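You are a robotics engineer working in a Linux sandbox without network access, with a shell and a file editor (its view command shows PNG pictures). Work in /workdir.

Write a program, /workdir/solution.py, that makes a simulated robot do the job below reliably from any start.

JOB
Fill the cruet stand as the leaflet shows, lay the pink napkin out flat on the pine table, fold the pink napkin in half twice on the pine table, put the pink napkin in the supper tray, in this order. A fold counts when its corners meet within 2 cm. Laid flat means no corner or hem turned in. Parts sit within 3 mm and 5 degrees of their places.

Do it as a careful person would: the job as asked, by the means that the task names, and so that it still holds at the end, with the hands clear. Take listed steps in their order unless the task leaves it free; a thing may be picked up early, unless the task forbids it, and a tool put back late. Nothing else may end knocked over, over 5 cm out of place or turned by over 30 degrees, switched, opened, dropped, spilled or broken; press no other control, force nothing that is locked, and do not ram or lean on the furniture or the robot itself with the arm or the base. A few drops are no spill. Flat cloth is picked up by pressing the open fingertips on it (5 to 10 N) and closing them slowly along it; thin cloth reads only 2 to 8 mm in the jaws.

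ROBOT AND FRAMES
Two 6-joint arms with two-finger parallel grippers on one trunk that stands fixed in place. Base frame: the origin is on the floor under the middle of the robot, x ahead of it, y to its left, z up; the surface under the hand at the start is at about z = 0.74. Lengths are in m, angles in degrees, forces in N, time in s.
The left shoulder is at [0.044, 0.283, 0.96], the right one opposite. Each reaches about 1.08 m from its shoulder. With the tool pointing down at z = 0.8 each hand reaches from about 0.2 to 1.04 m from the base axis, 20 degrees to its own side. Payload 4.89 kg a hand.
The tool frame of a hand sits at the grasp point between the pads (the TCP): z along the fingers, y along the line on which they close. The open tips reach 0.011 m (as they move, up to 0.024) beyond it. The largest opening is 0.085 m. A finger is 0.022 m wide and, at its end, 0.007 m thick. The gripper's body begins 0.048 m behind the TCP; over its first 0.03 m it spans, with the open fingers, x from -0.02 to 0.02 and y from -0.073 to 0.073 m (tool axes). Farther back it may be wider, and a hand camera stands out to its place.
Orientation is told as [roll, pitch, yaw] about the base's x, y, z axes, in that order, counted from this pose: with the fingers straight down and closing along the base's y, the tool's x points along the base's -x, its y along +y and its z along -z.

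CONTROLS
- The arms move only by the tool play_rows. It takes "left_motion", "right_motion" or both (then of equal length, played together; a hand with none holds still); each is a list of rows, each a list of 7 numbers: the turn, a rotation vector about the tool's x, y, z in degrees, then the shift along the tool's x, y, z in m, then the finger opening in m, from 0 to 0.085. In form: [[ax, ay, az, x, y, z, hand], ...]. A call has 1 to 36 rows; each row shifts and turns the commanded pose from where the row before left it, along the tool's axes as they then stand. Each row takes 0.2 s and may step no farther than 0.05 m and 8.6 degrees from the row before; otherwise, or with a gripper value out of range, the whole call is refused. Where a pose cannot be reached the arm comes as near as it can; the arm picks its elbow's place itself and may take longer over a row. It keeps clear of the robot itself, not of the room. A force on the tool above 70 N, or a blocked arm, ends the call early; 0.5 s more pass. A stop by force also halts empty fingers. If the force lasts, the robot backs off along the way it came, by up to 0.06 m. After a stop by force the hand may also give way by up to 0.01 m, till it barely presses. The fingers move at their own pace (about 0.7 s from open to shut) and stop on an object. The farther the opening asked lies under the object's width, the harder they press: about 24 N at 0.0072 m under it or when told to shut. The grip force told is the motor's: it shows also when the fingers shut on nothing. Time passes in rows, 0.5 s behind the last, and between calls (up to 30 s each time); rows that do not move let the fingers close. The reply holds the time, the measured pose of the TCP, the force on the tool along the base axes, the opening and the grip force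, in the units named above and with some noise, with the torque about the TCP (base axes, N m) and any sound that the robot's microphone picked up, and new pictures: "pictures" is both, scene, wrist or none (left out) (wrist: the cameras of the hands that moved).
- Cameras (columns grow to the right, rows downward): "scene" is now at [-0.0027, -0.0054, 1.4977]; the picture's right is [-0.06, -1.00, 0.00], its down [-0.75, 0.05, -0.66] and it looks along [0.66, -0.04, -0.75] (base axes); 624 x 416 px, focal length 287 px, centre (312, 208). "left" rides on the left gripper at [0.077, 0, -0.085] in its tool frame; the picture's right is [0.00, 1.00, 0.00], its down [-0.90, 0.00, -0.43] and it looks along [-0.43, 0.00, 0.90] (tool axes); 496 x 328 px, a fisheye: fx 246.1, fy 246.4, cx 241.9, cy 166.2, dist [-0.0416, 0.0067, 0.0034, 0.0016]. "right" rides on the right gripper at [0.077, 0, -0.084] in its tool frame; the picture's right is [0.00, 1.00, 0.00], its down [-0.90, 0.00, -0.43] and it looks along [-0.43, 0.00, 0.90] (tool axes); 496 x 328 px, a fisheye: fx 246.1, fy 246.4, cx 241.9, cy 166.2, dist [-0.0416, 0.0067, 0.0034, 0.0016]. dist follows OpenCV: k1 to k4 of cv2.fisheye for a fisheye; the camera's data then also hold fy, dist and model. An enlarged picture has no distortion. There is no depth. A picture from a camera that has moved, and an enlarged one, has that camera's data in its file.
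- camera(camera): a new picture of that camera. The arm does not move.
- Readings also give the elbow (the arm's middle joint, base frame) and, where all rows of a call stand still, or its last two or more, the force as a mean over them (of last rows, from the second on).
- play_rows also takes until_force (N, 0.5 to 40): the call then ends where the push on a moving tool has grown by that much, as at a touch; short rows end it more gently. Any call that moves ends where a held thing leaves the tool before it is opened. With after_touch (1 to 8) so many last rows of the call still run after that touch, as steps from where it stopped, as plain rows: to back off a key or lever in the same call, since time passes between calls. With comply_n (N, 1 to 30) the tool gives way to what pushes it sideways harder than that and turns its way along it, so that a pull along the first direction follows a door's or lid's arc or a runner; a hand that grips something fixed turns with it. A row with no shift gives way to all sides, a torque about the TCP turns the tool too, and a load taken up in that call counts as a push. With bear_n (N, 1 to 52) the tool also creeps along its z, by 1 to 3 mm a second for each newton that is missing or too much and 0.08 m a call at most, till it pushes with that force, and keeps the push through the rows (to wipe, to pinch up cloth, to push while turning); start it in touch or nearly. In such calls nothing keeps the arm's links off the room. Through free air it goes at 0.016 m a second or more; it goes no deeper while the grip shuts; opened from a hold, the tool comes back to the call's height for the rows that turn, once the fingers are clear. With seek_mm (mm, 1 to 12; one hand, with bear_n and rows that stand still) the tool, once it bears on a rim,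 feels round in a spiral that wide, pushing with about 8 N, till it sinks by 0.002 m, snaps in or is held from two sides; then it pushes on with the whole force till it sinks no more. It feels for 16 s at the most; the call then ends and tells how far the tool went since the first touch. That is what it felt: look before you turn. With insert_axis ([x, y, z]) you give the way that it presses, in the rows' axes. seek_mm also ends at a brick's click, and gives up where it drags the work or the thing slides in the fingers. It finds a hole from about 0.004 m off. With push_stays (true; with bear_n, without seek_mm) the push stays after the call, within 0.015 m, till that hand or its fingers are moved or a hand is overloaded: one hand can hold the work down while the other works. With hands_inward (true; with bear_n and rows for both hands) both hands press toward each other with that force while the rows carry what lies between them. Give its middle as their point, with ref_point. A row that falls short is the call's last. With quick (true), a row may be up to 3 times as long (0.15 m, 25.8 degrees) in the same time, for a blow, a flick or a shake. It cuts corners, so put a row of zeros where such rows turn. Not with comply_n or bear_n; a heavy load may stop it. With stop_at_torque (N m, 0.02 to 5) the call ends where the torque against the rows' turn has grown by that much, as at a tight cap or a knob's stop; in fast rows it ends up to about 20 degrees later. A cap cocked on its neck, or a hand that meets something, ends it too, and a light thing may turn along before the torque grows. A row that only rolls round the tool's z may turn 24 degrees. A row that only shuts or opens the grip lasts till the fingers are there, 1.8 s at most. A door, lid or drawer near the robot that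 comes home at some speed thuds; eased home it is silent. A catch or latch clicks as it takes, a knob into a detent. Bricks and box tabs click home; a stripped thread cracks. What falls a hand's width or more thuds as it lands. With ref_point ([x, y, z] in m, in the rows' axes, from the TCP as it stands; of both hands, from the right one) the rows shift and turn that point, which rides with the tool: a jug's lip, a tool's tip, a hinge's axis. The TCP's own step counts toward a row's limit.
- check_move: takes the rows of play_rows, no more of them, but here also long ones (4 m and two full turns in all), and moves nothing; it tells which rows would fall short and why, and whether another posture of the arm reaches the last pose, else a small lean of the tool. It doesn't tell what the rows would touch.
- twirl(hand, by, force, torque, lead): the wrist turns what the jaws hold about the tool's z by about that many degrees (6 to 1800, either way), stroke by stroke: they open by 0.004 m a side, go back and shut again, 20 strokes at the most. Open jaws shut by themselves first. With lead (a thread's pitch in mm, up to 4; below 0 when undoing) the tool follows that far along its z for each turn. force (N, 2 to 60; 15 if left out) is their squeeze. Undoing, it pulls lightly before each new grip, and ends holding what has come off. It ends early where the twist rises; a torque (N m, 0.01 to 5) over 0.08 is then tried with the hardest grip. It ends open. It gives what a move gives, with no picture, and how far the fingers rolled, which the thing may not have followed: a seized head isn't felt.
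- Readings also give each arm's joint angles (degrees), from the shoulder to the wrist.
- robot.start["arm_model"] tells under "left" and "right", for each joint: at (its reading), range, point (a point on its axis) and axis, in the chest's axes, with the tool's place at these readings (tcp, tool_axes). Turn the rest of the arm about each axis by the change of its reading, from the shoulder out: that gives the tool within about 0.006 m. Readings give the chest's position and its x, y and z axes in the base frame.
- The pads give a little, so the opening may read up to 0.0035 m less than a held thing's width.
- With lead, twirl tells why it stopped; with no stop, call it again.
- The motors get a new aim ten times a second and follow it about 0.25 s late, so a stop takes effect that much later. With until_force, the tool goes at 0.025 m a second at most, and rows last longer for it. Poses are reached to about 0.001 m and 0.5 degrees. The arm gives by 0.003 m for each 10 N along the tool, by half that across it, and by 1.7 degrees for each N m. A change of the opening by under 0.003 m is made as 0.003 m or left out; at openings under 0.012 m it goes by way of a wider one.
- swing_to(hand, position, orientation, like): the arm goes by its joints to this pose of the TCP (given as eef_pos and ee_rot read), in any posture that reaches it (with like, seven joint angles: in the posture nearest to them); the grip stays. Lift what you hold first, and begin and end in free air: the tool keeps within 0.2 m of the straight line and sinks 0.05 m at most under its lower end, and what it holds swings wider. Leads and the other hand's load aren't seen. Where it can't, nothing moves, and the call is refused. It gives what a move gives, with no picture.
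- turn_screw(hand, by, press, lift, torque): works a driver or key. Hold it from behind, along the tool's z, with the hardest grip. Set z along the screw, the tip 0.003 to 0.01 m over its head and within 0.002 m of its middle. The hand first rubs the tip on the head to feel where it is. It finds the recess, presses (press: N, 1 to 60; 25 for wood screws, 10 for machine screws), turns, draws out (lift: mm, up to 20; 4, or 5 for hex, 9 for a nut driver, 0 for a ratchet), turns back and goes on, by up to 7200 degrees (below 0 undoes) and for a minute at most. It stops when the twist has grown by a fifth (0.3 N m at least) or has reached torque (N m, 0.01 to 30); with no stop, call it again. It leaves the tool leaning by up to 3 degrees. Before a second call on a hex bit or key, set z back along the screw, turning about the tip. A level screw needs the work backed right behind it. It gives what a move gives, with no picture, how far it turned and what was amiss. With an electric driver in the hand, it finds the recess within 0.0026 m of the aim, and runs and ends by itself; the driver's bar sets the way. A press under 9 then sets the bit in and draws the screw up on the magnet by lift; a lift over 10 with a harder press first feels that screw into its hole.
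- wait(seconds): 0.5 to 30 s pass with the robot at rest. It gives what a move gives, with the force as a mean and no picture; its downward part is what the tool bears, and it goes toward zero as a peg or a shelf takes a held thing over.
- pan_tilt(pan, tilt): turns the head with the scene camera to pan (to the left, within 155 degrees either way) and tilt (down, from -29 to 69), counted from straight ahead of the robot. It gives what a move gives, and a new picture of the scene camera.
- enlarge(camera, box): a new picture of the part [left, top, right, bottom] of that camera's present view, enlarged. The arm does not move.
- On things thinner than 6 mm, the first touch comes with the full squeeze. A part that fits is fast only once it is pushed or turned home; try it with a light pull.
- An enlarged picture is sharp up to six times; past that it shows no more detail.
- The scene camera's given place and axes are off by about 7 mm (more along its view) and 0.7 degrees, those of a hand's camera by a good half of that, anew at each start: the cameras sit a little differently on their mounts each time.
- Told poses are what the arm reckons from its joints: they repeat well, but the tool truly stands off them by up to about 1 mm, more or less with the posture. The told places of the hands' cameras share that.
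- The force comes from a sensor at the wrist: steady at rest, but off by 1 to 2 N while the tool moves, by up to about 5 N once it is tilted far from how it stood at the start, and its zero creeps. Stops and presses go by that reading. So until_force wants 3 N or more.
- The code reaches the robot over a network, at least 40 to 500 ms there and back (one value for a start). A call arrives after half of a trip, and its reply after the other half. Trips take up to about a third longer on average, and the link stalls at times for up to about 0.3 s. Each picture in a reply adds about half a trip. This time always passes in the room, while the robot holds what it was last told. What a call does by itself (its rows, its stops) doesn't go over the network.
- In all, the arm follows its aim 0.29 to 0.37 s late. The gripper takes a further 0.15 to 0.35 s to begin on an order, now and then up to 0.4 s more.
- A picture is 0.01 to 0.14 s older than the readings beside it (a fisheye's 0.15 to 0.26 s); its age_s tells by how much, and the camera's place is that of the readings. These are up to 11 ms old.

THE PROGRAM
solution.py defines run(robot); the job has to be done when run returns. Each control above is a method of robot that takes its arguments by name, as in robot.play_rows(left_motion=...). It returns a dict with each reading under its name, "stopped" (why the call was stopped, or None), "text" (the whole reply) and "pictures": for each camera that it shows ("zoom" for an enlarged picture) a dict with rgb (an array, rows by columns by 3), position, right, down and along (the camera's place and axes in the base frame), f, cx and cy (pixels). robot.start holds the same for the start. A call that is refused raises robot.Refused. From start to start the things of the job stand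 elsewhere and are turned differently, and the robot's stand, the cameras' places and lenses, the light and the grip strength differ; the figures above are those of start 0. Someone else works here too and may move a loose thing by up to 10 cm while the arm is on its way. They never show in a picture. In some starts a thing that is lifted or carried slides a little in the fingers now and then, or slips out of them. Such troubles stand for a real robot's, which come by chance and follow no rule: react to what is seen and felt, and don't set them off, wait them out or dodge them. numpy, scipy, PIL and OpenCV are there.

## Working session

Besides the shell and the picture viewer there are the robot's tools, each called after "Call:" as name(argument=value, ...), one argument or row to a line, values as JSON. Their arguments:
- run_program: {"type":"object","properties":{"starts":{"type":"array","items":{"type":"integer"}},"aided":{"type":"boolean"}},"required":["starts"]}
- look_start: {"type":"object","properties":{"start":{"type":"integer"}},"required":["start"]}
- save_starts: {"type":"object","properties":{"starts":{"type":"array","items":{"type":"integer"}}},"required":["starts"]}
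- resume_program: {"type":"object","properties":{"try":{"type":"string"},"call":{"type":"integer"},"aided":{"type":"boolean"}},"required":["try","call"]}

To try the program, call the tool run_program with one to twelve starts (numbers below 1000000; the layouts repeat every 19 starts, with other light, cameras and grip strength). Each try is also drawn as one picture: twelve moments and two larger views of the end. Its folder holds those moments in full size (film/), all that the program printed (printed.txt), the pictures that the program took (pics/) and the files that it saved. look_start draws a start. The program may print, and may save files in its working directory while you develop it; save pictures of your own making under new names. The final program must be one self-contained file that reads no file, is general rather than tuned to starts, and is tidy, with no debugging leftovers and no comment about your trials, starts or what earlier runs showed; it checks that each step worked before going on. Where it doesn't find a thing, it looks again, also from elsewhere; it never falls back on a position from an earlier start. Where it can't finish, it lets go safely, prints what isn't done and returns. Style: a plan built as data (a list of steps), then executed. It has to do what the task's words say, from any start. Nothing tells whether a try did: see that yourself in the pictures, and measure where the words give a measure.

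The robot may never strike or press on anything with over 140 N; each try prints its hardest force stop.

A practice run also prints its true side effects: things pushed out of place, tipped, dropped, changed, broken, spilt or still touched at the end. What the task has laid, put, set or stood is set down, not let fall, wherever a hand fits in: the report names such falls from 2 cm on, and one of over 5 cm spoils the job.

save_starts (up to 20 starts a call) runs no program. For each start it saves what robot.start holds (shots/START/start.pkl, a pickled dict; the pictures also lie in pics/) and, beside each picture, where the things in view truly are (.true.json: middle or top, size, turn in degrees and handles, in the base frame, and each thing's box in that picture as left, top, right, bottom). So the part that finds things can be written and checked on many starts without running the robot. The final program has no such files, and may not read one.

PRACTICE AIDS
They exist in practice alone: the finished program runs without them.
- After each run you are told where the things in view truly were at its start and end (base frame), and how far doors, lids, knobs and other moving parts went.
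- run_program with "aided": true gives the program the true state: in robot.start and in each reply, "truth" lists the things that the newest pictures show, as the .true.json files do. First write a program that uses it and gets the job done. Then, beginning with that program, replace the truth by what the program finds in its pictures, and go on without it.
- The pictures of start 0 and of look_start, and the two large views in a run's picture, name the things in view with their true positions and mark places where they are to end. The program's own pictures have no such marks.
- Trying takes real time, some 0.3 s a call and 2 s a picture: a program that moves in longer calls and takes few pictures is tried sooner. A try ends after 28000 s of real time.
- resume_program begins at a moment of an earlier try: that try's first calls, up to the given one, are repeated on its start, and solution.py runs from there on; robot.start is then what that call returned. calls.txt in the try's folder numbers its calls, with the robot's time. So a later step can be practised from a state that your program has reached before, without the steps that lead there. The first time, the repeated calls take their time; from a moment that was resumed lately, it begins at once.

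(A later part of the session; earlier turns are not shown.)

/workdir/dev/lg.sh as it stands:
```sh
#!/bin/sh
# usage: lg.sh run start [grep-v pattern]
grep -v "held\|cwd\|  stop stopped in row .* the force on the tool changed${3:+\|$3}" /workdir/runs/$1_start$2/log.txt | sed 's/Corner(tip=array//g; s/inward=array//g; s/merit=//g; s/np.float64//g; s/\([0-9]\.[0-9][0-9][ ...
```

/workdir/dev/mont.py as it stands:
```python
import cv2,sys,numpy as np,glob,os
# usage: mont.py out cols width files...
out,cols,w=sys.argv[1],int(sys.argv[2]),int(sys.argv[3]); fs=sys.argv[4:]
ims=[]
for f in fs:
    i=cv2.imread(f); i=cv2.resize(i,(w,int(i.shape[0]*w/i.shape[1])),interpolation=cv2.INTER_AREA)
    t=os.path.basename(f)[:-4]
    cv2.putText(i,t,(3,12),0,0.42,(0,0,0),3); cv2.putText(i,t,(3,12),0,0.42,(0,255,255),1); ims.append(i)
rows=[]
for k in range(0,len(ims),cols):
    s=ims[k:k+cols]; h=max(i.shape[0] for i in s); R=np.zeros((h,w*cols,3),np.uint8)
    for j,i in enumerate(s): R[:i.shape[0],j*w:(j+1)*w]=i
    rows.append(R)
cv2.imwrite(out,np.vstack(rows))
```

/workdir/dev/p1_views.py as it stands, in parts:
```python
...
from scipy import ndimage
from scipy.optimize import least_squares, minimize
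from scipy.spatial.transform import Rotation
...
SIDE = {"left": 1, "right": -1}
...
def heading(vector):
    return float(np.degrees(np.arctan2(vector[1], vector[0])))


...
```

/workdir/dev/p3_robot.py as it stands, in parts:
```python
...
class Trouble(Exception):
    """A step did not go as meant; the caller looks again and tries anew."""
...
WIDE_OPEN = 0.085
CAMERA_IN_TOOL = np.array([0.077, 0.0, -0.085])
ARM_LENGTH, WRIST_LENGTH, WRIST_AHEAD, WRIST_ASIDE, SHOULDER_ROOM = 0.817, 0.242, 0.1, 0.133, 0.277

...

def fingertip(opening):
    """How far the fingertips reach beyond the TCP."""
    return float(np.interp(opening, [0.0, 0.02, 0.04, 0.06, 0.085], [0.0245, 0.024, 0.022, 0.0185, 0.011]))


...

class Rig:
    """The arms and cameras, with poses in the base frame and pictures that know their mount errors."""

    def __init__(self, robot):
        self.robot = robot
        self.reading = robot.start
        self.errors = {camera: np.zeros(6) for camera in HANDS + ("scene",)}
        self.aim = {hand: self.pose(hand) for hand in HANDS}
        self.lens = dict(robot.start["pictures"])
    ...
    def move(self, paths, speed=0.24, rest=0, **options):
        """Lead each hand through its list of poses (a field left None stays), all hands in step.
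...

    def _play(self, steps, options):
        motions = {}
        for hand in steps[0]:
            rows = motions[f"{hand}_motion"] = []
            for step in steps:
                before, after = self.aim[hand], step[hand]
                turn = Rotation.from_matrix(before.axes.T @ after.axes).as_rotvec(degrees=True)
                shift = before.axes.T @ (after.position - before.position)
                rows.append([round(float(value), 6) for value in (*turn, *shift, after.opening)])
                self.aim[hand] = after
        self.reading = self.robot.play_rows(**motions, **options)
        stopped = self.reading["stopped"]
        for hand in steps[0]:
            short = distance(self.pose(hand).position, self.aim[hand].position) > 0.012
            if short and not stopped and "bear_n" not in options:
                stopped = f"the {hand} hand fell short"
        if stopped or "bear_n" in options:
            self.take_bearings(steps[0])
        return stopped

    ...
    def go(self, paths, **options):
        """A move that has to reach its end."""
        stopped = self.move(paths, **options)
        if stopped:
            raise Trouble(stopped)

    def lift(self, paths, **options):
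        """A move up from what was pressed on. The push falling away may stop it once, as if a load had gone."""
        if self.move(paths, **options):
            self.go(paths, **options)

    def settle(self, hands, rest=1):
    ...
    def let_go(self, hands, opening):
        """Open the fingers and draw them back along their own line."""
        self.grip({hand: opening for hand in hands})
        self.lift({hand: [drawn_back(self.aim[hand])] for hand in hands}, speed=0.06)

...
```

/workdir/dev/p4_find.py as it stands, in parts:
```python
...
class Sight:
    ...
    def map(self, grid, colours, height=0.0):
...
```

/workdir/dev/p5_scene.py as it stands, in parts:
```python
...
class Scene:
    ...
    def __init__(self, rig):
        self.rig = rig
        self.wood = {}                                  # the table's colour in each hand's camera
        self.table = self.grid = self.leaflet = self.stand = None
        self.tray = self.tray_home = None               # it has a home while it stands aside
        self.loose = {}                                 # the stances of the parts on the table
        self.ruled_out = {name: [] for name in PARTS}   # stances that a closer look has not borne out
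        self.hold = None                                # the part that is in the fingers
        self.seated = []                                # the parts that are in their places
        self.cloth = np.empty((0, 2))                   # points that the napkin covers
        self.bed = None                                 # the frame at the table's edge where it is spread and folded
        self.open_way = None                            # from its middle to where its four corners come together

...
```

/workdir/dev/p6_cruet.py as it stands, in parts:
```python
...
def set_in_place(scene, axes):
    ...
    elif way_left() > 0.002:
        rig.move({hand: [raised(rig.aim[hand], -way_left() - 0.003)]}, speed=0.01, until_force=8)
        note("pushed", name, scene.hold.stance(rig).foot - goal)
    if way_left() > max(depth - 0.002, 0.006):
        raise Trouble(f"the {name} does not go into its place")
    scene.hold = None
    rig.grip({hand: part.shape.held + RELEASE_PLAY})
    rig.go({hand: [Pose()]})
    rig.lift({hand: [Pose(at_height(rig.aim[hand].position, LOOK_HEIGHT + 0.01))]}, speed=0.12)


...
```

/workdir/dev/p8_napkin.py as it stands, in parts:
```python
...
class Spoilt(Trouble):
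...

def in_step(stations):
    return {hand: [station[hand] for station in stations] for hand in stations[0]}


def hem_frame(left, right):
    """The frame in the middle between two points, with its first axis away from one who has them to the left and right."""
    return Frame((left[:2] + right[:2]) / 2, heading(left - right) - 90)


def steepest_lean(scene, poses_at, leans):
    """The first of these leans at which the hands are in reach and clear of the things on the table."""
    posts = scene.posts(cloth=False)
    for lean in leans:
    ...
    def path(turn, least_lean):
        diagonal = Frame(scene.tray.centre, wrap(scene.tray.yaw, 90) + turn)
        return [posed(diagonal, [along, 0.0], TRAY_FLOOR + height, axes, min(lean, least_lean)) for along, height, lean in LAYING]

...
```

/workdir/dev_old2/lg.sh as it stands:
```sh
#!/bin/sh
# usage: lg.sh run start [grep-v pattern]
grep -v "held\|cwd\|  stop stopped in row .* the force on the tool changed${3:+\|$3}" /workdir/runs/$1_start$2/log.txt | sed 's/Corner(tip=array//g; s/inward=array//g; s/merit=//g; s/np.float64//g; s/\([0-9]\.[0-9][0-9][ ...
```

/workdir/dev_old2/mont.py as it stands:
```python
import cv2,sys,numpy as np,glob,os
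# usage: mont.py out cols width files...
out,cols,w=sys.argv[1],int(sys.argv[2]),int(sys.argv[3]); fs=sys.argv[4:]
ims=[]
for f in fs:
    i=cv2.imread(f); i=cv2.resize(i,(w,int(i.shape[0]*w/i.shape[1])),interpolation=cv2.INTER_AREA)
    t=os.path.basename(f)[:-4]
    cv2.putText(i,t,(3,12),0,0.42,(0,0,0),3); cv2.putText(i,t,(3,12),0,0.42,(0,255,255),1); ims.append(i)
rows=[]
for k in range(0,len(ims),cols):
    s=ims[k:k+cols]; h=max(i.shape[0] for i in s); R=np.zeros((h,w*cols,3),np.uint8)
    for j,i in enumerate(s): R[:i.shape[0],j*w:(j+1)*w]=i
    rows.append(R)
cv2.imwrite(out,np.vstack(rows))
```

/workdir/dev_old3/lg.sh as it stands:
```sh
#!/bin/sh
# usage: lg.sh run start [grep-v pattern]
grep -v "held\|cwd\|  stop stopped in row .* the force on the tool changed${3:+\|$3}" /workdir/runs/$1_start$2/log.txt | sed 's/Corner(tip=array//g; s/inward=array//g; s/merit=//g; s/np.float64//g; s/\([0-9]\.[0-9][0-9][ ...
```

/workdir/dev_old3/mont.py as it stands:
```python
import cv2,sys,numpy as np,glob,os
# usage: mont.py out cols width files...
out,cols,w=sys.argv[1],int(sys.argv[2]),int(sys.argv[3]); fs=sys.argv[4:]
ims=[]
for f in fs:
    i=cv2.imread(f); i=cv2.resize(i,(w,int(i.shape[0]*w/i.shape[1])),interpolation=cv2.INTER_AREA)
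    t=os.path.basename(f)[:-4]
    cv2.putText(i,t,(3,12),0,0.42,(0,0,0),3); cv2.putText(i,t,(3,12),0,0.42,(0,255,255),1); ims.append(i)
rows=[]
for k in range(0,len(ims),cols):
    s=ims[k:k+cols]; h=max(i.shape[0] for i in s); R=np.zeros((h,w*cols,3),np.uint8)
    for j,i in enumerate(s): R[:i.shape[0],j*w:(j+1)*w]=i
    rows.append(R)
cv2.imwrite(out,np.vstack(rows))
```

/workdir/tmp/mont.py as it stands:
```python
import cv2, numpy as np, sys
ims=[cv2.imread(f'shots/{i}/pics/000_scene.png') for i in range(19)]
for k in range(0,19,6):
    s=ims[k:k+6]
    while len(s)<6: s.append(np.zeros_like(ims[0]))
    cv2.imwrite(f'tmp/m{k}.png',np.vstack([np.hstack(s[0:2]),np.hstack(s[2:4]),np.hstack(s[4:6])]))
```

```bash
cd /workdir; for s in 1 7 12; do echo == $s; W=170 dev/lg.sh 046 $s | awk '/STEP lay/{f=1} f' | grep -v "  find\|  stand \|shape? [12]\|corner seen\|  tray 0\|TRUE" | head -32; done
```

```text
== 1
[178 440s] STEP lay the napkin out flat
[181 448s] CLOTH area 0.322 open 0.26 top 0.798 [[666,43,1],[752,-42,1],[634,-139,1],[548,-72,1]] gaps [121,185,165,153,206,109]
[181 448s]   shape? 0 [245,201,143,118] [34,46] 62
[181 448s]   pair ([0.663,0.046]),([0.967,0.253]),0.467) ([ 0.546,-0.074]),([0.993,0.113]),0.837) 2.147
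[188 489s]   pinch right 0.042 0.001
[190 500s] CLOTH area 0.218 open 0.3 top 0.798 [[660,48,0],[746,-41,1],[646,-182,1],[567,-169,16]] gaps [124,230,237,173,221,81]
[197 566s]   pinch left 0.042 0.002
[199 598s]   taut 0.229
[201 641s]   lean 20
[206 655s] CLOTH area 0.830 open 0.73 top 0.773 [[735,145,1],[535,142,14],[535,-165,1],[734,-130,16]] gaps [200,369,275,307,337,203]
[206 655s]   shape? 0 [320,244,271,264] [7,26] 17
[206 655s]   pair ([0.522,0.145]),([ 0.703,-0.710]),1.0) ([ 0.529,-0.174]),([0.637,0.770]),1.0) 4.801
[223 747s]   taut 0.250
[225 781s]   lean 30
[230 798s] CLOTH area 1.1 open 1 top 0.748 [[465,160,1],[781,155,1],[779,-156,1],[465,-146,2]] gaps [316,445,306,311,436,314]
[230 798s]   shape? 0 [312,315,313,317] [2,8] 7
[230 798s] STEP fold the napkin in half
[233 803s] CLOTH area 1.1 open 1 top 0.748 [[465,160,1],[781,155,1],[779,-156,1],[465,-146,2]] gaps [316,445,306,311,436,314]
[233 803s]   shape? 0 [312,315,313,317] [2,8] 7
[250 859s]   bites [0.028 0.028] 0.078
[257 904s]   lean 45 gaps [0.015 0.003 ]
[265 945s]   lean 45 gaps [0.016 0.002 ]
[273 975s]   lean 45 gaps [0.    0.001]
[279 987s] CLOTH area 0.553 open 0.5 top 0.757 [[689,144,17],[688,150,1],[691,-164,1],[687,-162,2]] gaps [17,308,306,314,312,5]
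[279 987s] STEP fold the napkin in half again
[282 991s] CLOTH area 0.554 open 0.5 top 0.757 [[689,144,17],[688,150,1],[691,-164,1],[687,-162,2]] gaps [17,308,306,314,312,5]
[300 1075s]   bites [0.029 0.032] 0.059
[307 1134s]   lean 45 gaps [0. 0.]
[313 1151s] CLOTH area 0.283 open 0.26 top 0.758 [[682,-79,9],[683,-78,1],[683,-81,11],[685,-76,11]] gaps [8,3,5,10,10,5]
[313 1151s] STEP turn the napkin's open corner to the table's edge
[316 1154s] CLOTH area 0.283 open 0.26 top 0.758 [[682,-79,9],[683,-78,1],[683,-81,11],[685,-76,11]] gaps [8,3,5,10,10,5]
[316 1154s]   corner 0.241 -0.084 -0.04 0.030
== 7
[181 505s] STEP lay the napkin out flat
[184 514s] CLOTH area 0.331 open 0.28 top 0.801 [[741,1,1],[802,-91,1],[671,-199,1],[583,-63,1]] gaps [110,212,170,170,221,162]
[184 514s]   shape? 0 [213,98,121,273] [33,45] 59
[184 514s]   pair ([ 0.580,-0.063]),([ 0.922,-0.386]),0.772) ([ 0.697,-0.213]),([-0.160, 0.987]),0.475) 2.111
[191 553s]   pinch left 0.042 0.001
[193 562s] CLOTH area 0.256 open 0.34 top 0.801 [[741,1,1],[802,-91,1],[648,-188,1],[618,10,15]] gaps [110,211,124,182,210,201]
[200 617s]   pinch right 0.042 0.001
[202 646s]   taut 0.198
[204 678s]   lean 10
[209 693s] CLOTH area 0.908 open 0.79 top 0.768 [[604,141,2],[517,-153,1],[761,-134,1],[795,42,1]] gaps [307,317,215,245,340,179]
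[209 693s]   shape? 0 [320,300,291,245] [6,26] 38
[209 693s]   pair ([0.601,0.145]),([ 0.470,-0.882]),1.0) ([ 0.510,-0.161]),([0.853,0.520]),1.0) 4.754
[226 780s]   taut 0.250
[228 815s]   lean 10
[233 831s] CLOTH area 1.097 open 0.99 top 0.749 [[831,89,1],[836,-226,1],[519,-229,1],[518,74,4]] gaps [315,445,313,317,437,303]
[233 831s]   shape? 0 [310,315,314,316] [3,6] 7
[233 831s] STEP fold the napkin in half
[236 837s] CLOTH area 1.097 open 0.99 top 0.749 [[831,89,1],[836,-226,1],[519,-229,1],[518,74,4]] gaps [315,445,313,317,437,303]
[236 837s]   shape? 0 [310,315,314,316] [3,6] 7
[253 890s]   bites [0.025 0.026] 0.058
[260 936s]   lean 30 gaps [0.    0.001]
[266 955s] CLOTH area 0.556 open 0.5 top 0.749 [[739,92,1],[739,-223,1],[739,-220,2],[736,85,2]] gaps [315,312,8,3,308,305]
[266 955s] STEP fold the napkin in half again
[269 958s] CLOTH area 0.556 open 0.5 top 0.749 [[739,92,1],[739,-223,1],[739,-220,2],[736,85,2]] gaps [315,312,8,3,308,305]
[287 1020s]   bites [0.030 0.031] 0.059
[294 1087s]   lean 30 gaps [0.     0.001]
[300 1110s] CLOTH area 0.278 open 0.26 top 0.754 [[735,-152,1],[731,-150,3],[735,-148,3],[729,-148,2]] gaps [5,4,7,4,3,6]
[300 1110s] STEP turn the napkin's open corner to the table's edge
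[303 1116s] CLOTH area 0.278 open 0.26 top 0.754 [[735,-152,1],[731,-150,3],[735,-148,3],[729,-148,2]] gaps [5,4,7,4,3,6]
[303 1116s]   corner 0.234 -0.081 -0.04 0.030
[310 1167s] STEP put the tray back,if it was moved aside
[310 1167s] STEP put the napkin in the tray
== 12
[178 480s] STEP lay the napkin out flat
[181 490s] CLOTH area 0.316 open 0.26 top 0.801 [[674,115,1],[702,1,1],[546,-39,1],[516,92,3]] gaps [117,200,160,161,207,134]
[181 490s]   shape? 0 [179,318,170,72] [37,62] 58
[181 490s]   pair ([0.514,0.097]),([ 0.457,-0.889 ]),0.682) ([ 0.572,-0.068]),([-0.081, 0.996]),0.241) 1.833
[188 531s]   pinch left 0.042 0.002
[190 543s] CLOTH area 0.259 open 0.33 top 0.803 [[681,123,1],[700,3,1],[512,-2,1],[525,161,18]] gaps [121,210,161,188,236,164]
[197 610s]   pinch right 0.042 0.001
[206 676s]   pinch right 0.048 0.002
[208 700s]   taut 0.153
[210 747s]   lean 20
[215 774s] CLOTH area 0.621 open 0.56 top 0.781 [[562,172,8],[597,-31,1],[729,-21,4],[736,156,10]] gaps [206,255,175,132,233,177]
[215 774s]   shape? 0 [244,229,245,231] [10,25] 36
[215 774s]   pair ([0.793,0.183]),([-0.424,-0.905]),0.151) ([0.567,0.176]),([ 0.690,-0.723 ]),0.653) 1.046
[222 818s]   pinch right 0.042 0.001
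[227 831s] PRINT Could not lay the napkin out flat: the right hand fell short.
[227 831s] STEP lay the napkin out flat
[235 852s] CLOTH area 0.621 open 0.55 top 0.781 [[574,174,3],[598,-31,1],[729,-21,3],[730,160,10]] gaps [206,249,157,131,232,181]
[235 852s]   shape? 0 [244,229,248,229] [12,25] 34
[235 852s]   pair ([0.786,0.189 ]),([-0.403,-0.915]),0.152) ([0.576,0.177]),([ 0.639,-0.768]),0.457) 0.856
[236 859s] PRINT Could not lay the napkin out flat: the right hand fell short.
[236 859s] STEP lay the napkin out flat
[244 878s] CLOTH area 0.621 open 0.55 top 0.781 [[574,174,3],[598,-31,1],[729,-21,3],[730,160,10]] gaps [206,249,157,131,232,181]
[244 878s]   shape? 0 [244,229,248,229] [12,25] 34
[244 878s]   pair ([0.785,0.188]),([-0.398,-0.917]),0.151) ([0.576,0.177]),([ 0.628,-0.777]),0.451) 0.848
[245 886s] PRINT Could not lay the napkin out flat: the right hand fell short.
[245 886s] STEP lay the napkin out flat
[253 908s] CLOTH area 0.621 open 0.55 top 0.781 [[574,174,3],[598,-31,1],[729,-21,3],[730,160,10]] gaps [206,249,157,131,232,181]
[253 908s]   shape? 0 [244,229,248,229] [12,25] 34
[253 908s]   pair ([0.786,0.188 ]),([-0.417,-0.908]),0.158) ([0.576,0.177 ]),([ 0.632,-0.774]),0.451) 0.85
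[254 914s] PRINT Could not lay the napkin out flat: the right hand fell short.
[254 914s] STEP lay the napkin out flat
[262 932s] CLOTH area 0.621 open 0.55 top 0.781 [[574,174,3],[598,-31,1],[729,-21,3],[730,160,10]] gaps [206,249,157,131,232,181]
```

```bash
cd /workdir; R=runs/046_start; python3 dev/mont.py tmp/m.png 5 330 ${R}0/k204_cloth.jpg ${R}0/k230_cloth.jpg ${R}0/k248_cloth.jpg ${R}0/k264_cloth.jpg ${R}0/k288_cloth.jpg ${R}0/k312_cloth.jpg ${R}1/k206_cloth.jpg ${R}5/k215_cloth.jpg ${R}5/k235_cloth.jpg ${R}5/k255_cloth.jpg ${R}5/k272_cloth.jpg ${R}7/k209_cloth.jpg ${R}12/k215_cloth.jpg ${R}16/k236_cloth.jpg ${R}16/k333_cloth.jpg; for s in 0 5 16; do echo == $s; W=150 dev/lg.sh 046 $s | awk '/STEP lay/{f=1} f' | grep -v "  find\|  stand \|shape? [12]\|corner seen\|  tray 0\|TRUE\|STEP lay\|lean" | head -30; done
```

```text
== 0
[195 604s] CLOTH area 0.319 open 0.27 top 0.797 [[669,0,1],[736,-101,1],[603,-222,1],[529,-84,1]] gaps [121,232,163,180,208,157]
[195 604s]   shape? 0 [173,78,187,318] [34,58] 76
[195 604s]   pair ([ 0.527,-0.083]),([ 0.920,-0.391]),0.705) ([ 0.608,-0.225 ]),([0.724,0.689]),0.359) 2.07
[202 645s]   pinch left 0.042 0.002
[204 657s] CLOTH area 0.248 open 0.36 top 0.797 [[672,2,1],[736,-100,1],[593,-224,1],[540,4,18]] gaps [120,239,133,189,223,235]
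[212 742s]   pinch right 0.042 0
[221 828s]   pinch right 0.048 0.002
[223 860s]   taut 0.190
[230 923s] CLOTH area 0.669 open 0.59 top 0.775 [[541,-23,1],[614,-286,0],[732,-271,1],[746,-36,14]] gaps [273,313,206,119,283,236]
[230 923s]   shape? 0 [269,189,241,281] [20,46] 18
[230 923s]   pair ([ 0.540,-0.022]),([ 0.713,-0.700]),0.876) ([ 0.600,-0.295]),([0.287,0.957]),0.213) 2.127
[237 965s]   pinch left 0.042 0
[246 993s]   pinch left 0.048 0.002
[248 999s] CLOTH area 0.323 open 0.56 top 0.789 [[532,-43,32],[600,-274,0],[723,-265,1],[684,-1,15]] gaps [243,294,159,123,286,267]
[255 1080s]   pinch right 0.042 0.002
[257 1115s]   taut 0.187
[264 1161s] CLOTH area 0.818 open 0.72 top 0.772 [[726,-41,3],[736,-248,6],[565,-345,1],[534,-42,7]] gaps [207,344,192,197,289,305]
[264 1161s]   shape? 0 [312,229,298,258] [4,13] 14
[264 1161s]   pair ([ 0.529 ,-0.037]),([ 0.773,-0.633]),1.0) ([ 0.561,-0.347]),([0.607,0.794]),1.0) 4.787
[281 1242s]   taut 0.245
[288 1300s] CLOTH area 1.073 open 0.98 top 0.751 [[475,3,3],[471,-302,1],[783,-312,7],[778,-10,1]] gaps [305,441,303,312,424,302]
[288 1300s]   shape? 0 [308,311,310,313] [3,9] 12
[288 1300s]   pair ([0.470,0.005]),([ 0.702,-0.711]),1.0) ([ 0.473,-0.302]),([0.713,0.700]),1.0) 4.788
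[305 1383s]   taut 0.252
[312 1423s] CLOTH area 1.084 open 0.99 top 0.757 [[781,-3,1],[781,-309,11],[473,-318,1],[476,-15,17]] gaps [306,441,306,308,424,303]
[312 1423s]   shape? 0 [307,314,312,316] [3,13] 17
[312 1423s]   pair ([ 0.467,-0.010]),([ 0.719,-0.694]),1.0) ([ 0.470,-0.317]),([0.698,0.715]),1.0) 4.787
[329 1482s]   taut 0.257
[336 1515s] CLOTH area 1.084 open 0.99 top 0.754 [[487,16,3],[467,-295,1],[780,-316,8],[787,-9,1]] gaps [312,443,301,314,429,307]
[336 1515s]   shape? 0 [315,310,312,310] [2,7] 8
== 5
[181 575s] CLOTH area 0.317 open 0.28 top 0.802 [[555,-40,1],[612,-120,1],[481,-241,1],[393,-103,1]] gaps [98,214,174,178,220,164]
[181 575s]   shape? 0 [192,206,140,207] [27,36] 47
[181 575s]   pair ([ 0.390,-0.104]),([ 0.931,-0.363]),0.712) ([ 0.483 ,-0.245]),([0.632,0.774]),0.603) 2.275
[188 623s]   pinch left 0.042 0.002
[190 636s] CLOTH area 0.218 open 0.37 top 0.8 [[555,-40,1],[611,-119,1],[470,-240,1],[412,-22,16]] gaps [97,217,145,186,222,226]
[197 706s]   pinch right 0.042 0.001
[206 805s]   pinch right 0.048 0.002
[208 840s]   taut 0.195
[215 905s] CLOTH area 0.712 open 0.65 top 0.78 [[456,74,1],[514,-211,1],[645,-203,2],[631,32,1]] gaps [291,335,180,131,270,235]
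[215 905s]   shape? 0 [309,201,264,251] [13,35] 17
[215 905s]   pair ([0.439,0.070]),([ 0.707,-0.706]),1.0) ([ 0.471 ,-0.236]),([0.634,0.772]),1.0) 4.759
[227 956s] PRINT Could not lay the napkin out flat: the left hand fell short.
[235 972s] CLOTH area 0.707 open 0.64 top 0.77 [[331,54,-6],[363,-237,1],[492,-244,2],[502,7,1]] gaps [293,339,177,129,281,251]
[235 972s]   shape? 0 [304,192,283,238] [3,22] 8
[235 972s]   pair ([0.328,0.046]),([ 0.666,-0.745]),1.0) ([ 0.330,-0.257]),([0.713,0.701 ]),1.0) 4.8
[247 1001s] PRINT Could not lay the napkin out flat: the left hand fell short.
[255 1019s] CLOTH area 0.683 open 0.61 top 0.77 [[332,60,-8],[352,-240,-69],[474,-248,2],[499,3,1]] gaps [307,339,177,141,293,252]
[255 1019s]   shape? 0 [310,175,282,237] [2,22] 6
[255 1019s]   pair ([0.328,0.052]),([ 0.643,-0.765]),1.0) ([ 0.330,-0.257 ]),([0.723,0.690]),1.0) 4.806
[262 1047s]   stop stopped in row 1 (right hand): the force on the tool passed its limit at 70 N (the readings are from after the stop); the commanded
[262 1047s] PRINT Could not lay the napkin out flat: stopped in row 1 (right hand): the force on the tool passed its limit at 70 N (the readings are f
[272 1090s] CLOTH area 0.680 open 0.61 top 0.77 [[331,59,-9],[353,-243,-67],[475,-248,2],[497,3,1]] gaps [308,339,175,140,293,252]
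[272 1090s]   shape? 0 [312,174,282,235] [2,22] 8
[272 1090s]   pair ([0.328,0.053]),([ 0.640,-0.767]),1.0) ([ 0.330,-0.259 ]),([0.720,0.693 ]),1.0) 4.809
[284 1141s] PRINT Could not lay the napkin out flat: the left hand fell short.
[292 1158s] CLOTH area 0.651 open 0.58 top 0.77 [[333,63,-12],[358,-235,-90],[454,-253,2],[494,-2,1]] gaps [309,339,174,134,285,254]
[292 1158s]   shape? 0 [260,183,331,235] [18,35] 49
[292 1158s]   pair ([0.329,0.059]),([ 0.596,-0.803]),0.771) ([0.554 ,0.000]),([-0.857,-0.514]),0.595) 1.647
[300 1197s]   pinch left 0.042 0
[309 1239s]   pinch left 0.048 0.002
== 16
[211 538s] CLOTH area 0.315 open 0.26 top 0.802 [[632,-26,1],[720,-87,1],[625,-215,1],[511,-124,1]] gaps [107,189,156,159,212,146]
[211 538s]   shape? 0 [164,107,134,222] [26,41] 11
[211 538s]   pair ([ 0.630,-0.014]),([ 0.959,-0.282]),0.571) ([ 0.508,-0.123 ]),([ 0.996,-0.080]),0.838) 2.231
[218 583s]   pinch right 0.042 0.002
[220 595s] CLOTH area 0.195 open 0.29 top 0.805 [[626,-23,0],[717,-99,1],[639,-245,1],[528,-231,17]] gaps [119,222,231,166,231,113]
[227 680s]   pinch left 0.042 0.002
[229 708s]   taut 0.218
[236 770s] CLOTH area 0.768 open 0.67 top 0.773 [[683,-23,2],[474,-34,1],[588,-285,4],[705,-298,5]] gaps [209,279,276,276,351,118]
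[236 770s]   shape? 0 [271,208,293,289] [10,24] 19
[236 770s]   pair ([ 0.472,-0.034]),([ 0.744,-0.667]),0.825) ([ 0.540,-0.292]),([0.602 ,0.798]),0.019) 1.946
[243 809s]   pinch left 0.042 0.002
[245 815s] CLOTH area 0.349 open 0.68 top 0.781 [[643,2,2],[475,-65,13],[583,-287,2],[697,-288,2]] gaps [181,295,295,247,315,114]
[252 900s]   pinch right 0.042 0.002
[254 950s]   taut 0.307
[261 987s] CLOTH area 0.676 open 0.57 top 0.777 [[639,-202,1],[724,13,1],[497,-191,1],[710,-336,37]] gaps [231,142,156,305,351,260]
[261 987s]   shape? 0 [724,708,6,234] [65,77] 448
[261 987s]   pair ([0.723,0.013]),([-0.103,-0.994]),0.611) ([ 0.495,-0.191 ]),([0.996,0.081]),0.854) 3.825
[273 1037s] PRINT Could not lay the napkin out flat: the left hand fell short.
[281 1060s] CLOTH area 0.647 open 0.57 top 0.776 [[521,-192,1],[384,-18,-28],[381,-321,-4],[635,-264,36]] gaps [223,190,139,304,357,263]
[281 1060s]   shape? 0 [410,454,45,236] [54,91] 159
[281 1060s]   pair ([ 0.380,-0.016]),([ 0.776,-0.629]),0.811) ([ 0.381,-0.319]),([0.678,0.734]),0.944) 4.555
[284 1069s] PRINT Could not lay the napkin out flat: the napkin is not where it was.
[294 1095s] CLOTH area 0.647 open 0.57 top 0.776 [[521,-192,1],[384,-18,-28],[381,-321,-4],[635,-264,36]] gaps [223,190,139,304,357,263]
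[294 1095s]   shape? 0 [410,454,45,236] [54,91] 159
[294 1095s]   pair ([ 0.380,-0.016]),([ 0.776,-0.629]),0.812) ([ 0.381,-0.319]),([0.678,0.734]),0.944) 4.555
[297 1103s] PRINT Could not lay the napkin out flat: the napkin is not where it was.
[307 1129s] CLOTH area 0.647 open 0.57 top 0.776 [[521,-192,1],[384,-18,-28],[381,-321,-4],[635,-264,36]] gaps [223,190,139,304,357,263]
[307 1129s]   shape? 0 [411,455,45,236] [54,91] 160
[307 1130s]   pair ([ 0.380,-0.016]),([ 0.777,-0.629]),0.813) ([ 0.381,-0.319]),([0.681,0.731]),0.952) 4.566
[310 1136s] PRINT Could not lay the napkin out flat: the napkin is not where it was.
```

View /workdir/tmp/m.png

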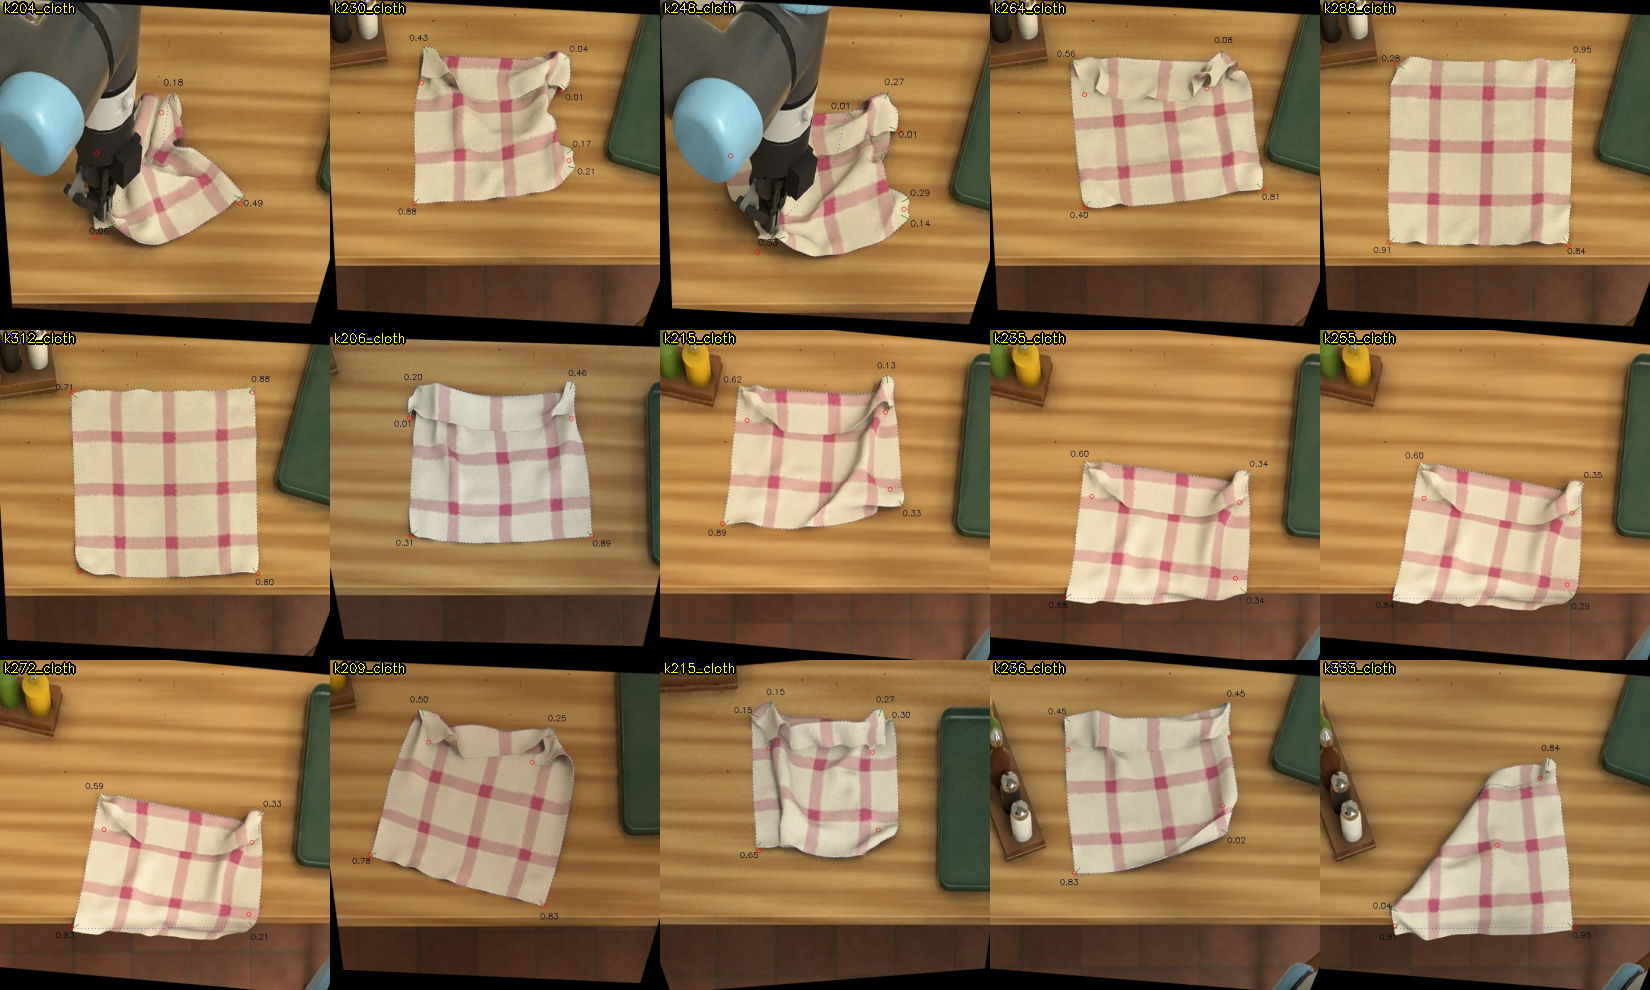

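```bash
cd /workdir; awk '$1>=256 && $1<=264' runs/046_start5/moves.txt | cut -c1-330; awk '$1>=216 && $1<=228' runs/046_start5/moves.txt | cut -c1-330;  grep -n "TRAY_HALF *=\|TRAY_HALF,.*=\|TABLE_HALF *=\|TRAY_FLOOR.*=" dev/p4_find.py; grep -n "class Frame" -A32 dev/p4_find.py
```

```text
256 t498.6 play_rows left_motion=12 right_motion=12 L [0.3692, 0.0186, 0.8339] [-0.3, 0.1, -89.8] F[-0.1, 0.0, -0.1] w0.0 g20.7 R [0.371, -0.2217, 0.8346] [-0.3, 0.0, 90.5] F[-0.2, -0.3, 0.1] w0.0 g27.9 
257 t498.6 camera camera=left  
258 t498.6 camera camera=right  
259 t501.8 play_rows left_motion=3 right_motion=3 L [0.3707, 0.0204, 0.7892] [0.5, 0.2, -85.9] F[0.0, 0.0, 0.4] w0.0 g20.8 R [0.3874, -0.2177, 0.79] [0.0, 0.2, 93.8] F[0.1, -0.1, -0.4] w0.0 g27.5 
260 t503.5 play_rows left_motion=1 right_motion=1 until_force=8 L [0.3709, 0.0204, 0.773] [0.5, 0.2, -86.0] F[0.6, 0.0, 0.5] w0.0 g20.5 R [0.3874, -0.218, 0.7742] [0.0, 0.1, 93.7] F[0.3, 0.2, -0.3] w0.0 g28.2 
261 t506.0 play_rows left_motion=6 right_motion=6 bear_n=8 L [0.3713, 0.02, 0.7649] [0.6, 0.1, -86.0] F[-2.1, 1.5, 11.1] w0.0 g20.2 R [0.3868, -0.2176, 0.7652] [0.4, 0.0, 93.7] F[-1.9, -0.7, -0.8] w0.0 g28.4 
262 t507.0 play_rows left_motion=3 right_motion=3 bear_n=8 L [0.3711, 0.0202, 0.765] [0.5, 0.2, -86.0] F[-0.3, -0.5, 2.5] w0.0 g21.1 R [0.3883, -0.2176, 0.7655] [0.4, 0.0, 93.8] F[0.0, -0.1, 0.2] w0.0 g28.5 stopped in row 1 (right hand): the force on the tool passed its limit at 70 N (the readings are from after the stop); the c
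263 t509.1 play_rows left_motion=1 right_motion=1 L [0.3721, 0.0202, 0.7653] [0.5, 0.1, -86.0] F[0.1, 0.0, 0.3] w0.0248 g0.0 R [0.3884, -0.2176, 0.7653] [0.3, 0.0, 93.8] F[-0.3, -0.2, 0.6] w0.0248 g0.0 
264 t510.9 play_rows left_motion=3 right_motion=3 L [0.3708, 0.0205, 0.798] [0.5, 0.1, -86.0] F[0.0, -0.4, -0.5] w0.0248 g0.1 R [0.3878, -0.2177, 0.7986] [0.3, 0.0, 93.7] F[0.5, 0.2, -1.1] w0.0248 g0.0 
216 t423.5 play_rows left_motion=14 right_motion=14 L [0.482, 0.0392, 0.8356] [0.1, -0.2, -84.0] F[0.3, -0.2, 0.5] w0.0 g28.2 R [0.506, -0.1972, 0.8353] [-0.1, -0.1, 96.2] F[0.9, -0.3, 0.3] w0.0 g26.1 
217 t423.5 camera camera=left  
218 t423.5 camera camera=right  
219 t426.8 play_rows left_motion=3 right_motion=3 L [0.499, 0.0455, 0.7888] [-0.1, -0.1, -84.5] F[-0.4, 0.0, 0.0] w0.0 g27.9 R [0.5225, -0.1919, 0.7898] [-0.2, -0.1, 95.7] F[0.9, -0.1, -0.1] w0.0 g26.5 
220 t428.5 play_rows left_motion=1 right_motion=1 until_force=8 L [0.4986, 0.0457, 0.773] [-0.1, -0.1, -84.5] F[-0.5, -0.2, 0.1] w0.0 g28.1 R [0.5228, -0.192, 0.7737] [-0.2, -0.1, 95.7] F[0.0, 0.3, -0.7] w0.0 g26.7 
221 t430.9 play_rows left_motion=6 right_motion=6 bear_n=8 L [0.499, 0.0455, 0.765] [0.0, 0.0, -84.5] F[-1.1, 0.6, 8.0] w0.0 g27.8 R [0.5227, -0.1917, 0.7651] [-0.4, 0.0, 95.7] F[0.5, -0.9, 7.9] w0.0 g26.7 
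222 t434.8 play_rows left_motion=14 right_motion=14 bear_n=8 L [0.3695, 0.0192, 0.765] [0.1, 0.1, -89.9] F[2.2, 1.1, 9.3] w0.0 g28.1 R [0.37, -0.2183, 0.7649] [0.0, 0.2, 89.9] F[3.0, 0.0, 7.6] w0.0 g26.8 
223 t436.2 play_rows left_motion=2 right_motion=2 L [0.3666, 0.0197, 0.8205] [-0.2, 0.0, -89.9] F[0.3, -0.3, -0.3] w0.0 g27.9 R [0.3669, -0.22, 0.8214] [0.3, 0.1, 89.9] F[1.2, 0.7, -0.7] w0.0 g26.7 
224 t439.1 play_rows left_motion=9 right_motion=9 L [0.3562, 0.0228, 0.8155] [25.4, -0.2, -90.0] F[-0.1, 0.0, -0.6] w0.0851 g0.0 R [0.3562, -0.2232, 0.8163] [-25.4, -0.3, 90.0] F[0.4, 0.1, 1.1] w0.0851 g0.1 
225 t439.1 camera camera=left  
226 t439.1 camera camera=right  
227 t441.9 play_rows left_motion=5 right_motion=5 L [0.3548, 0.0215, 0.7961] [25.9, -0.2, -90.0] F[-0.8, 0.0, -0.2] w0.0851 g0.2 R [0.3561, -0.2232, 0.8163] [-25.4, -0.3, 90.0] F[0.3, 0.0, 0.9] w0.0851 g0.0 
228 t443.8 play_rows left_motion=4 right_motion=4 L [0.3537, 0.0213, 0.9005] [0.2, 0.0, -90.0] F[0.0, 0.3, -0.6] w0.0851 g0.2 R [0.3552, -0.2229, 0.8999] [-0.5, -0.1, 90.1] F[0.0, 0.4, -1.2] w0.0851 g0.1 
44:TABLE_HALF = np.array([0.35, 0.65])
45:TRAY_HALF, TRAY_FLOOR, TRAY_RIM = np.array([0.15, 0.12]), 0.004, 0.018
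63:class Frame(namedtuple("Frame", "centre yaw")):
64-    """A place and a turn on the table."""
65-
66-    def to_base(self, local):
67-        along = direction(self.yaw)
68-        return self.centre + np.asarray(local) @ np.array([along, left_of(along)])
69-
70-    def to_local(self, xy):
71-        along = direction(self.yaw)
72-        return (np.asarray(xy)[..., :2] - self.centre) @ np.column_stack([along, left_of(along)])
73-
74-    def holds(self, xy, half):
75-        """Which of these places lie in the box of this half size about the frame's centre."""
76-        return np.all(np.abs(self.to_local(xy)) < half, -1)
77-
78-    def is_near(self, other, shift, turn, period=360.0):
79-        return distance(self.centre, other.centre) < shift and abs(wrap(self.yaw - other.yaw, period)) < turn
80-
81-    def towards(self, other, part):
82-        """The frame so far on the way to another."""
83-        return Frame(self.centre + part * (other.centre - self.centre), self.yaw + part * wrap(other.yaw - self.yaw))
84-
85-    def corners(self, half):
86-        return self.to_base(np.array([[1, 1], [-1, 1], [-1, -1], [1, -1]]) * half)
87-
88-
89-def colour_shares(view, wood=None):
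90-    """For each colour of the palette, how surely each pixel has it."""
91-    colours = log_colours(cv2.GaussianBlur(view.rgb, (0, 0), 0.8))
92-    tint = (colours - (wood_colour(colours[::5, ::5]) if wood is None else wood)) / TINT_SPREAD
93-    misfit = {name: np.min([np.sum((tint - np.float32(entry / TINT_SPREAD)) ** 2, -1) for entry in entries], 0)
94-              for name, entries in PALETTE.items()}
95-    least = np.min(list(misfit.values()), 0)
```

```bash
cd /workdir; mkdir -p dev_old4; cp dev/*.py dev_old4/; python3 - <<'EOF'
import re
def sub(path, old, new, count=1):
    s=open(path).read()
    assert s.count(old)>=1, (path, old)
    assert count!=1 or s.count(old)==1, (path, old, s.count(old))
    open(path,'w').write(s.replace(old,new))
p='dev/p3_robot.py'
sub(p,'''CAMERA_IN_TOOL = np.array([0.077, 0.0, -0.085])
''','''LOAD_GONE = "the held thing left the tool"
''')
sub(p,'''def fingertip(opening):''','''def in_step(stations):
    """Each hand's list of poses, from a list that tells where the hands are together."""
    return {hand: [station[hand] for station in stations] for hand in stations[0]}


def row_between(before, after):
    turn = Rotation.from_matrix(before.axes.T @ after.axes).as_rotvec(degrees=True)
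    shift = before.axes.T @ (after.position - before.position)
    return [round(float(value), 6) for value in (*turn, *shift, after.opening)]


def fingertip(opening):''')
sub(p,'''class Rig:''','''def twist_to_spare(hand, position, yaw):
    """How much farther from this yaw the wrist could turn the hand, with the fingers down."""
    out = position[:2] - [0.06, 0.42 * SIDE[hand]]
    facing = heading(out) + SIDE[hand] * np.degrees(np.arcsin(min(WRIST_ASIDE / np.linalg.norm(out), 1.0)))
    return min(175 - abs(yaw - facing), 179 - abs(yaw))


class Rig:''')
sub(p,'''    def _play(self, steps, options):
        motions = {}
        for hand in steps[0]:
            rows = motions[f"{hand}_motion"] = []
            for step in steps:
                before, after = self.aim[hand], step[hand]
                turn = Rotation.from_matrix(before.axes.T @ after.axes).as_rotvec(degrees=True)
                shift = before.axes.T @ (after.position - before.position)
                rows.append([round(float(value), 6) for value in (*turn, *shift, after.opening)])
                self.aim[hand] = after
        self.reading = self.robot.play_rows(**motions, **options)
        stopped = self.reading["stopped"]
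''','''    def _motions(self, steps):
        return {f"{hand}_motion": list(map(row_between, [self.aim[hand], *path], path)) for hand, path in in_step(steps).items()}

    def reaches(self, steps):
        """Whether the robot itself finds that the hands can go through these poses together."""
        return "every row is in reach" in self.robot.check_move(**self._motions(steps))["text"]

    def _play(self, steps, options):
        self.reading = self.robot.play_rows(**self._motions(steps), **options)
        self.aim.update(steps[-1])
        stopped = self.reading["stopped"]
''')
sub(p,'''    def lift(self, paths, **options):
        """A move up from what was pressed on. The push falling away may stop it once, as if a load had gone."""
        if self.move(paths, **options):
            self.go(paths, **options)
''','''    def persist(self, paths, **options):
        """A move along or up from what is pressed on. The push falling away may stop it, as if a load had gone; it then goes on."""
        stopped = self.move(paths, **options)
        for _ in range(4):
            if stopped and LOAD_GONE in stopped:
                stopped = self.move({hand: path[-1:] for hand, path in paths.items()}, **options)
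        if stopped:
            raise Trouble(stopped)
''')
sub(p,'self.lift(','self.persist(')
sub('dev/p6_cruet.py','rig.lift(','rig.persist(')
sub('dev/p1_views.py','import least_squares, minimize','import least_squares')
sub('dev/p5_scene.py','''        self.open_way = None  ''','''        self.misses = 0                                 # how many rounds of spreading it have failed in a row
        self.share_to_beat = 0.0                        # if less of it lies open than this, its layers lie on each other
        self.open_way = None  ''')
EOF
grep -n "minimize\|CAMERA_IN_TOOL" dev/p*.py; cat dev/room.py | head -40; cat dev/lay.py | head -40
```

```text
exec(open('/workdir/dev/dv.py').read())
exec(open('/workdir/dev/lay.py').read().split("if __name__")[0].split('\n',1)[1])
def mk(i):
    d=layout(i); s=Scene(None); T=d['pine table']; s.table=Frame(np.array(T['top'][:2]),0.0)
    t=d['supper tray']; s.tray=Frame(np.array(t.get('centre',t.get('top'))[:2]),t['yaw']+90)
    k=d['cruet stand']; s.stand=Frame(np.array(k['centre'][:2]),k['yaw']+180); s.seated=list(PARTS); return s,T['top'][0]-0.35
if __name__=='__main__':
  for i in range(19):
    out=[]
    for dt,ds in ((0,0),(0.04,0),(0.1,0),(0,0.04),(0.04,0.04)):
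        s,xe=mk(i); s.tray=Frame(s.tray.centre+[0,-dt],s.tray.yaw); s.stand=Frame(s.stand.centre+ds*unit([1,0.6] if i not in (16,3) else [0,1]),s.stand.yaw); posts=s.posts()
        sq=Grid((0,-0.156),(0.331,0.157),0.0156).xy.reshape(-1,2); best=(-1,0,0)
        for y in np.arange(-0.25,0.25,0.01):
            if np.hypot(xe-0.08-0.044,0.42-abs(y)-0.137)<0.285: continue
            m=room_left(at_height(sq+[xe,y],0.0),posts)
            m2=min(room_left(hand_points(tips_at([xe+0.305,y+0.137*SIDE[h]],0.016,turn_about([0,1,0],20)@across_edge(h),0.025)),posts) for h in HANDS)
            best=max(best,(round(min(m,m2),3),round(-abs(y),2),round(y,2),m))
        out.append(f'{best[0]*1000:4.0f}({best[3]*1000:3.0f})@{best[2]:5.2f}')
    print(i,round(xe,2),round(wrap(s.stand.yaw)),' '.join(out))
exec(open('/workdir/dev/dv.py').read())
def layout(i):
    d={}
    t=json.load(open(f'/workdir/shots/{i}/pics/000_scene.true.json')); t=t['things'] if isinstance(t,dict) else t
    for x in t: d.setdefault(x['name'],{}).update(x)
    return d
if __name__=='__main__':
    ims=[]
    for i in range(19):
        d=layout(i); S=330; im=np.full((260,400,3),255,np.uint8)
        px=lambda p:(int(200-p[1]*S),int(255-(p[0]-0.32)*S))
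        def poly(c,col,t=1): cv2.polylines(im,[np.array([px(p) for p in c],np.int32)],True,col,t,cv2.LINE_AA)
        T=d['pine table']; poly(Frame(np.array(T['top'][:2]),0).corners(TABLE_HALF),(150,100,0))
        xe=T['top'][0]-0.34
        if 'cruet stand' in d: s=d['cruet stand']; poly(Frame(np.array(s['centre'][:2]),s['yaw']).corners(STAND_HALF),(90,40,0),2)
        if 'supper tray' in d: s=d['supper tray']; poly(Frame(np.array(s.get('centre',s.get('top'))[:2]),s['yaw']).corners(np.array(s['size'][:2])/2),(0,100,0),2)
        n=d.get('pink napkin')
        if n:
            poly(n['corners'],(255,0,150))
        for k in PARTS:
            if k in d: cv2.circle(im,px(d[k]['centre']),5,(150,150,150),1)
        cv2.line(im,px((0.33,0)),px((0.36,0)),(0,0,0))
        poly(Frame(np.array([xe+0.16,0.0]),0).corners((0.15,0.15)),(0,0,255))
        cv2.putText(im,f'{i} xe={xe:.2f}',(5,15),0,0.5,(0,0,0),1,cv2.LINE_AA); ims.append(im)
    ims.append(ims[0]*0+255)
    save('/workdir/tmp/lay.png',np.vstack([np.hstack(ims[r*4:r*4+4]) for r in range(5)]))
```

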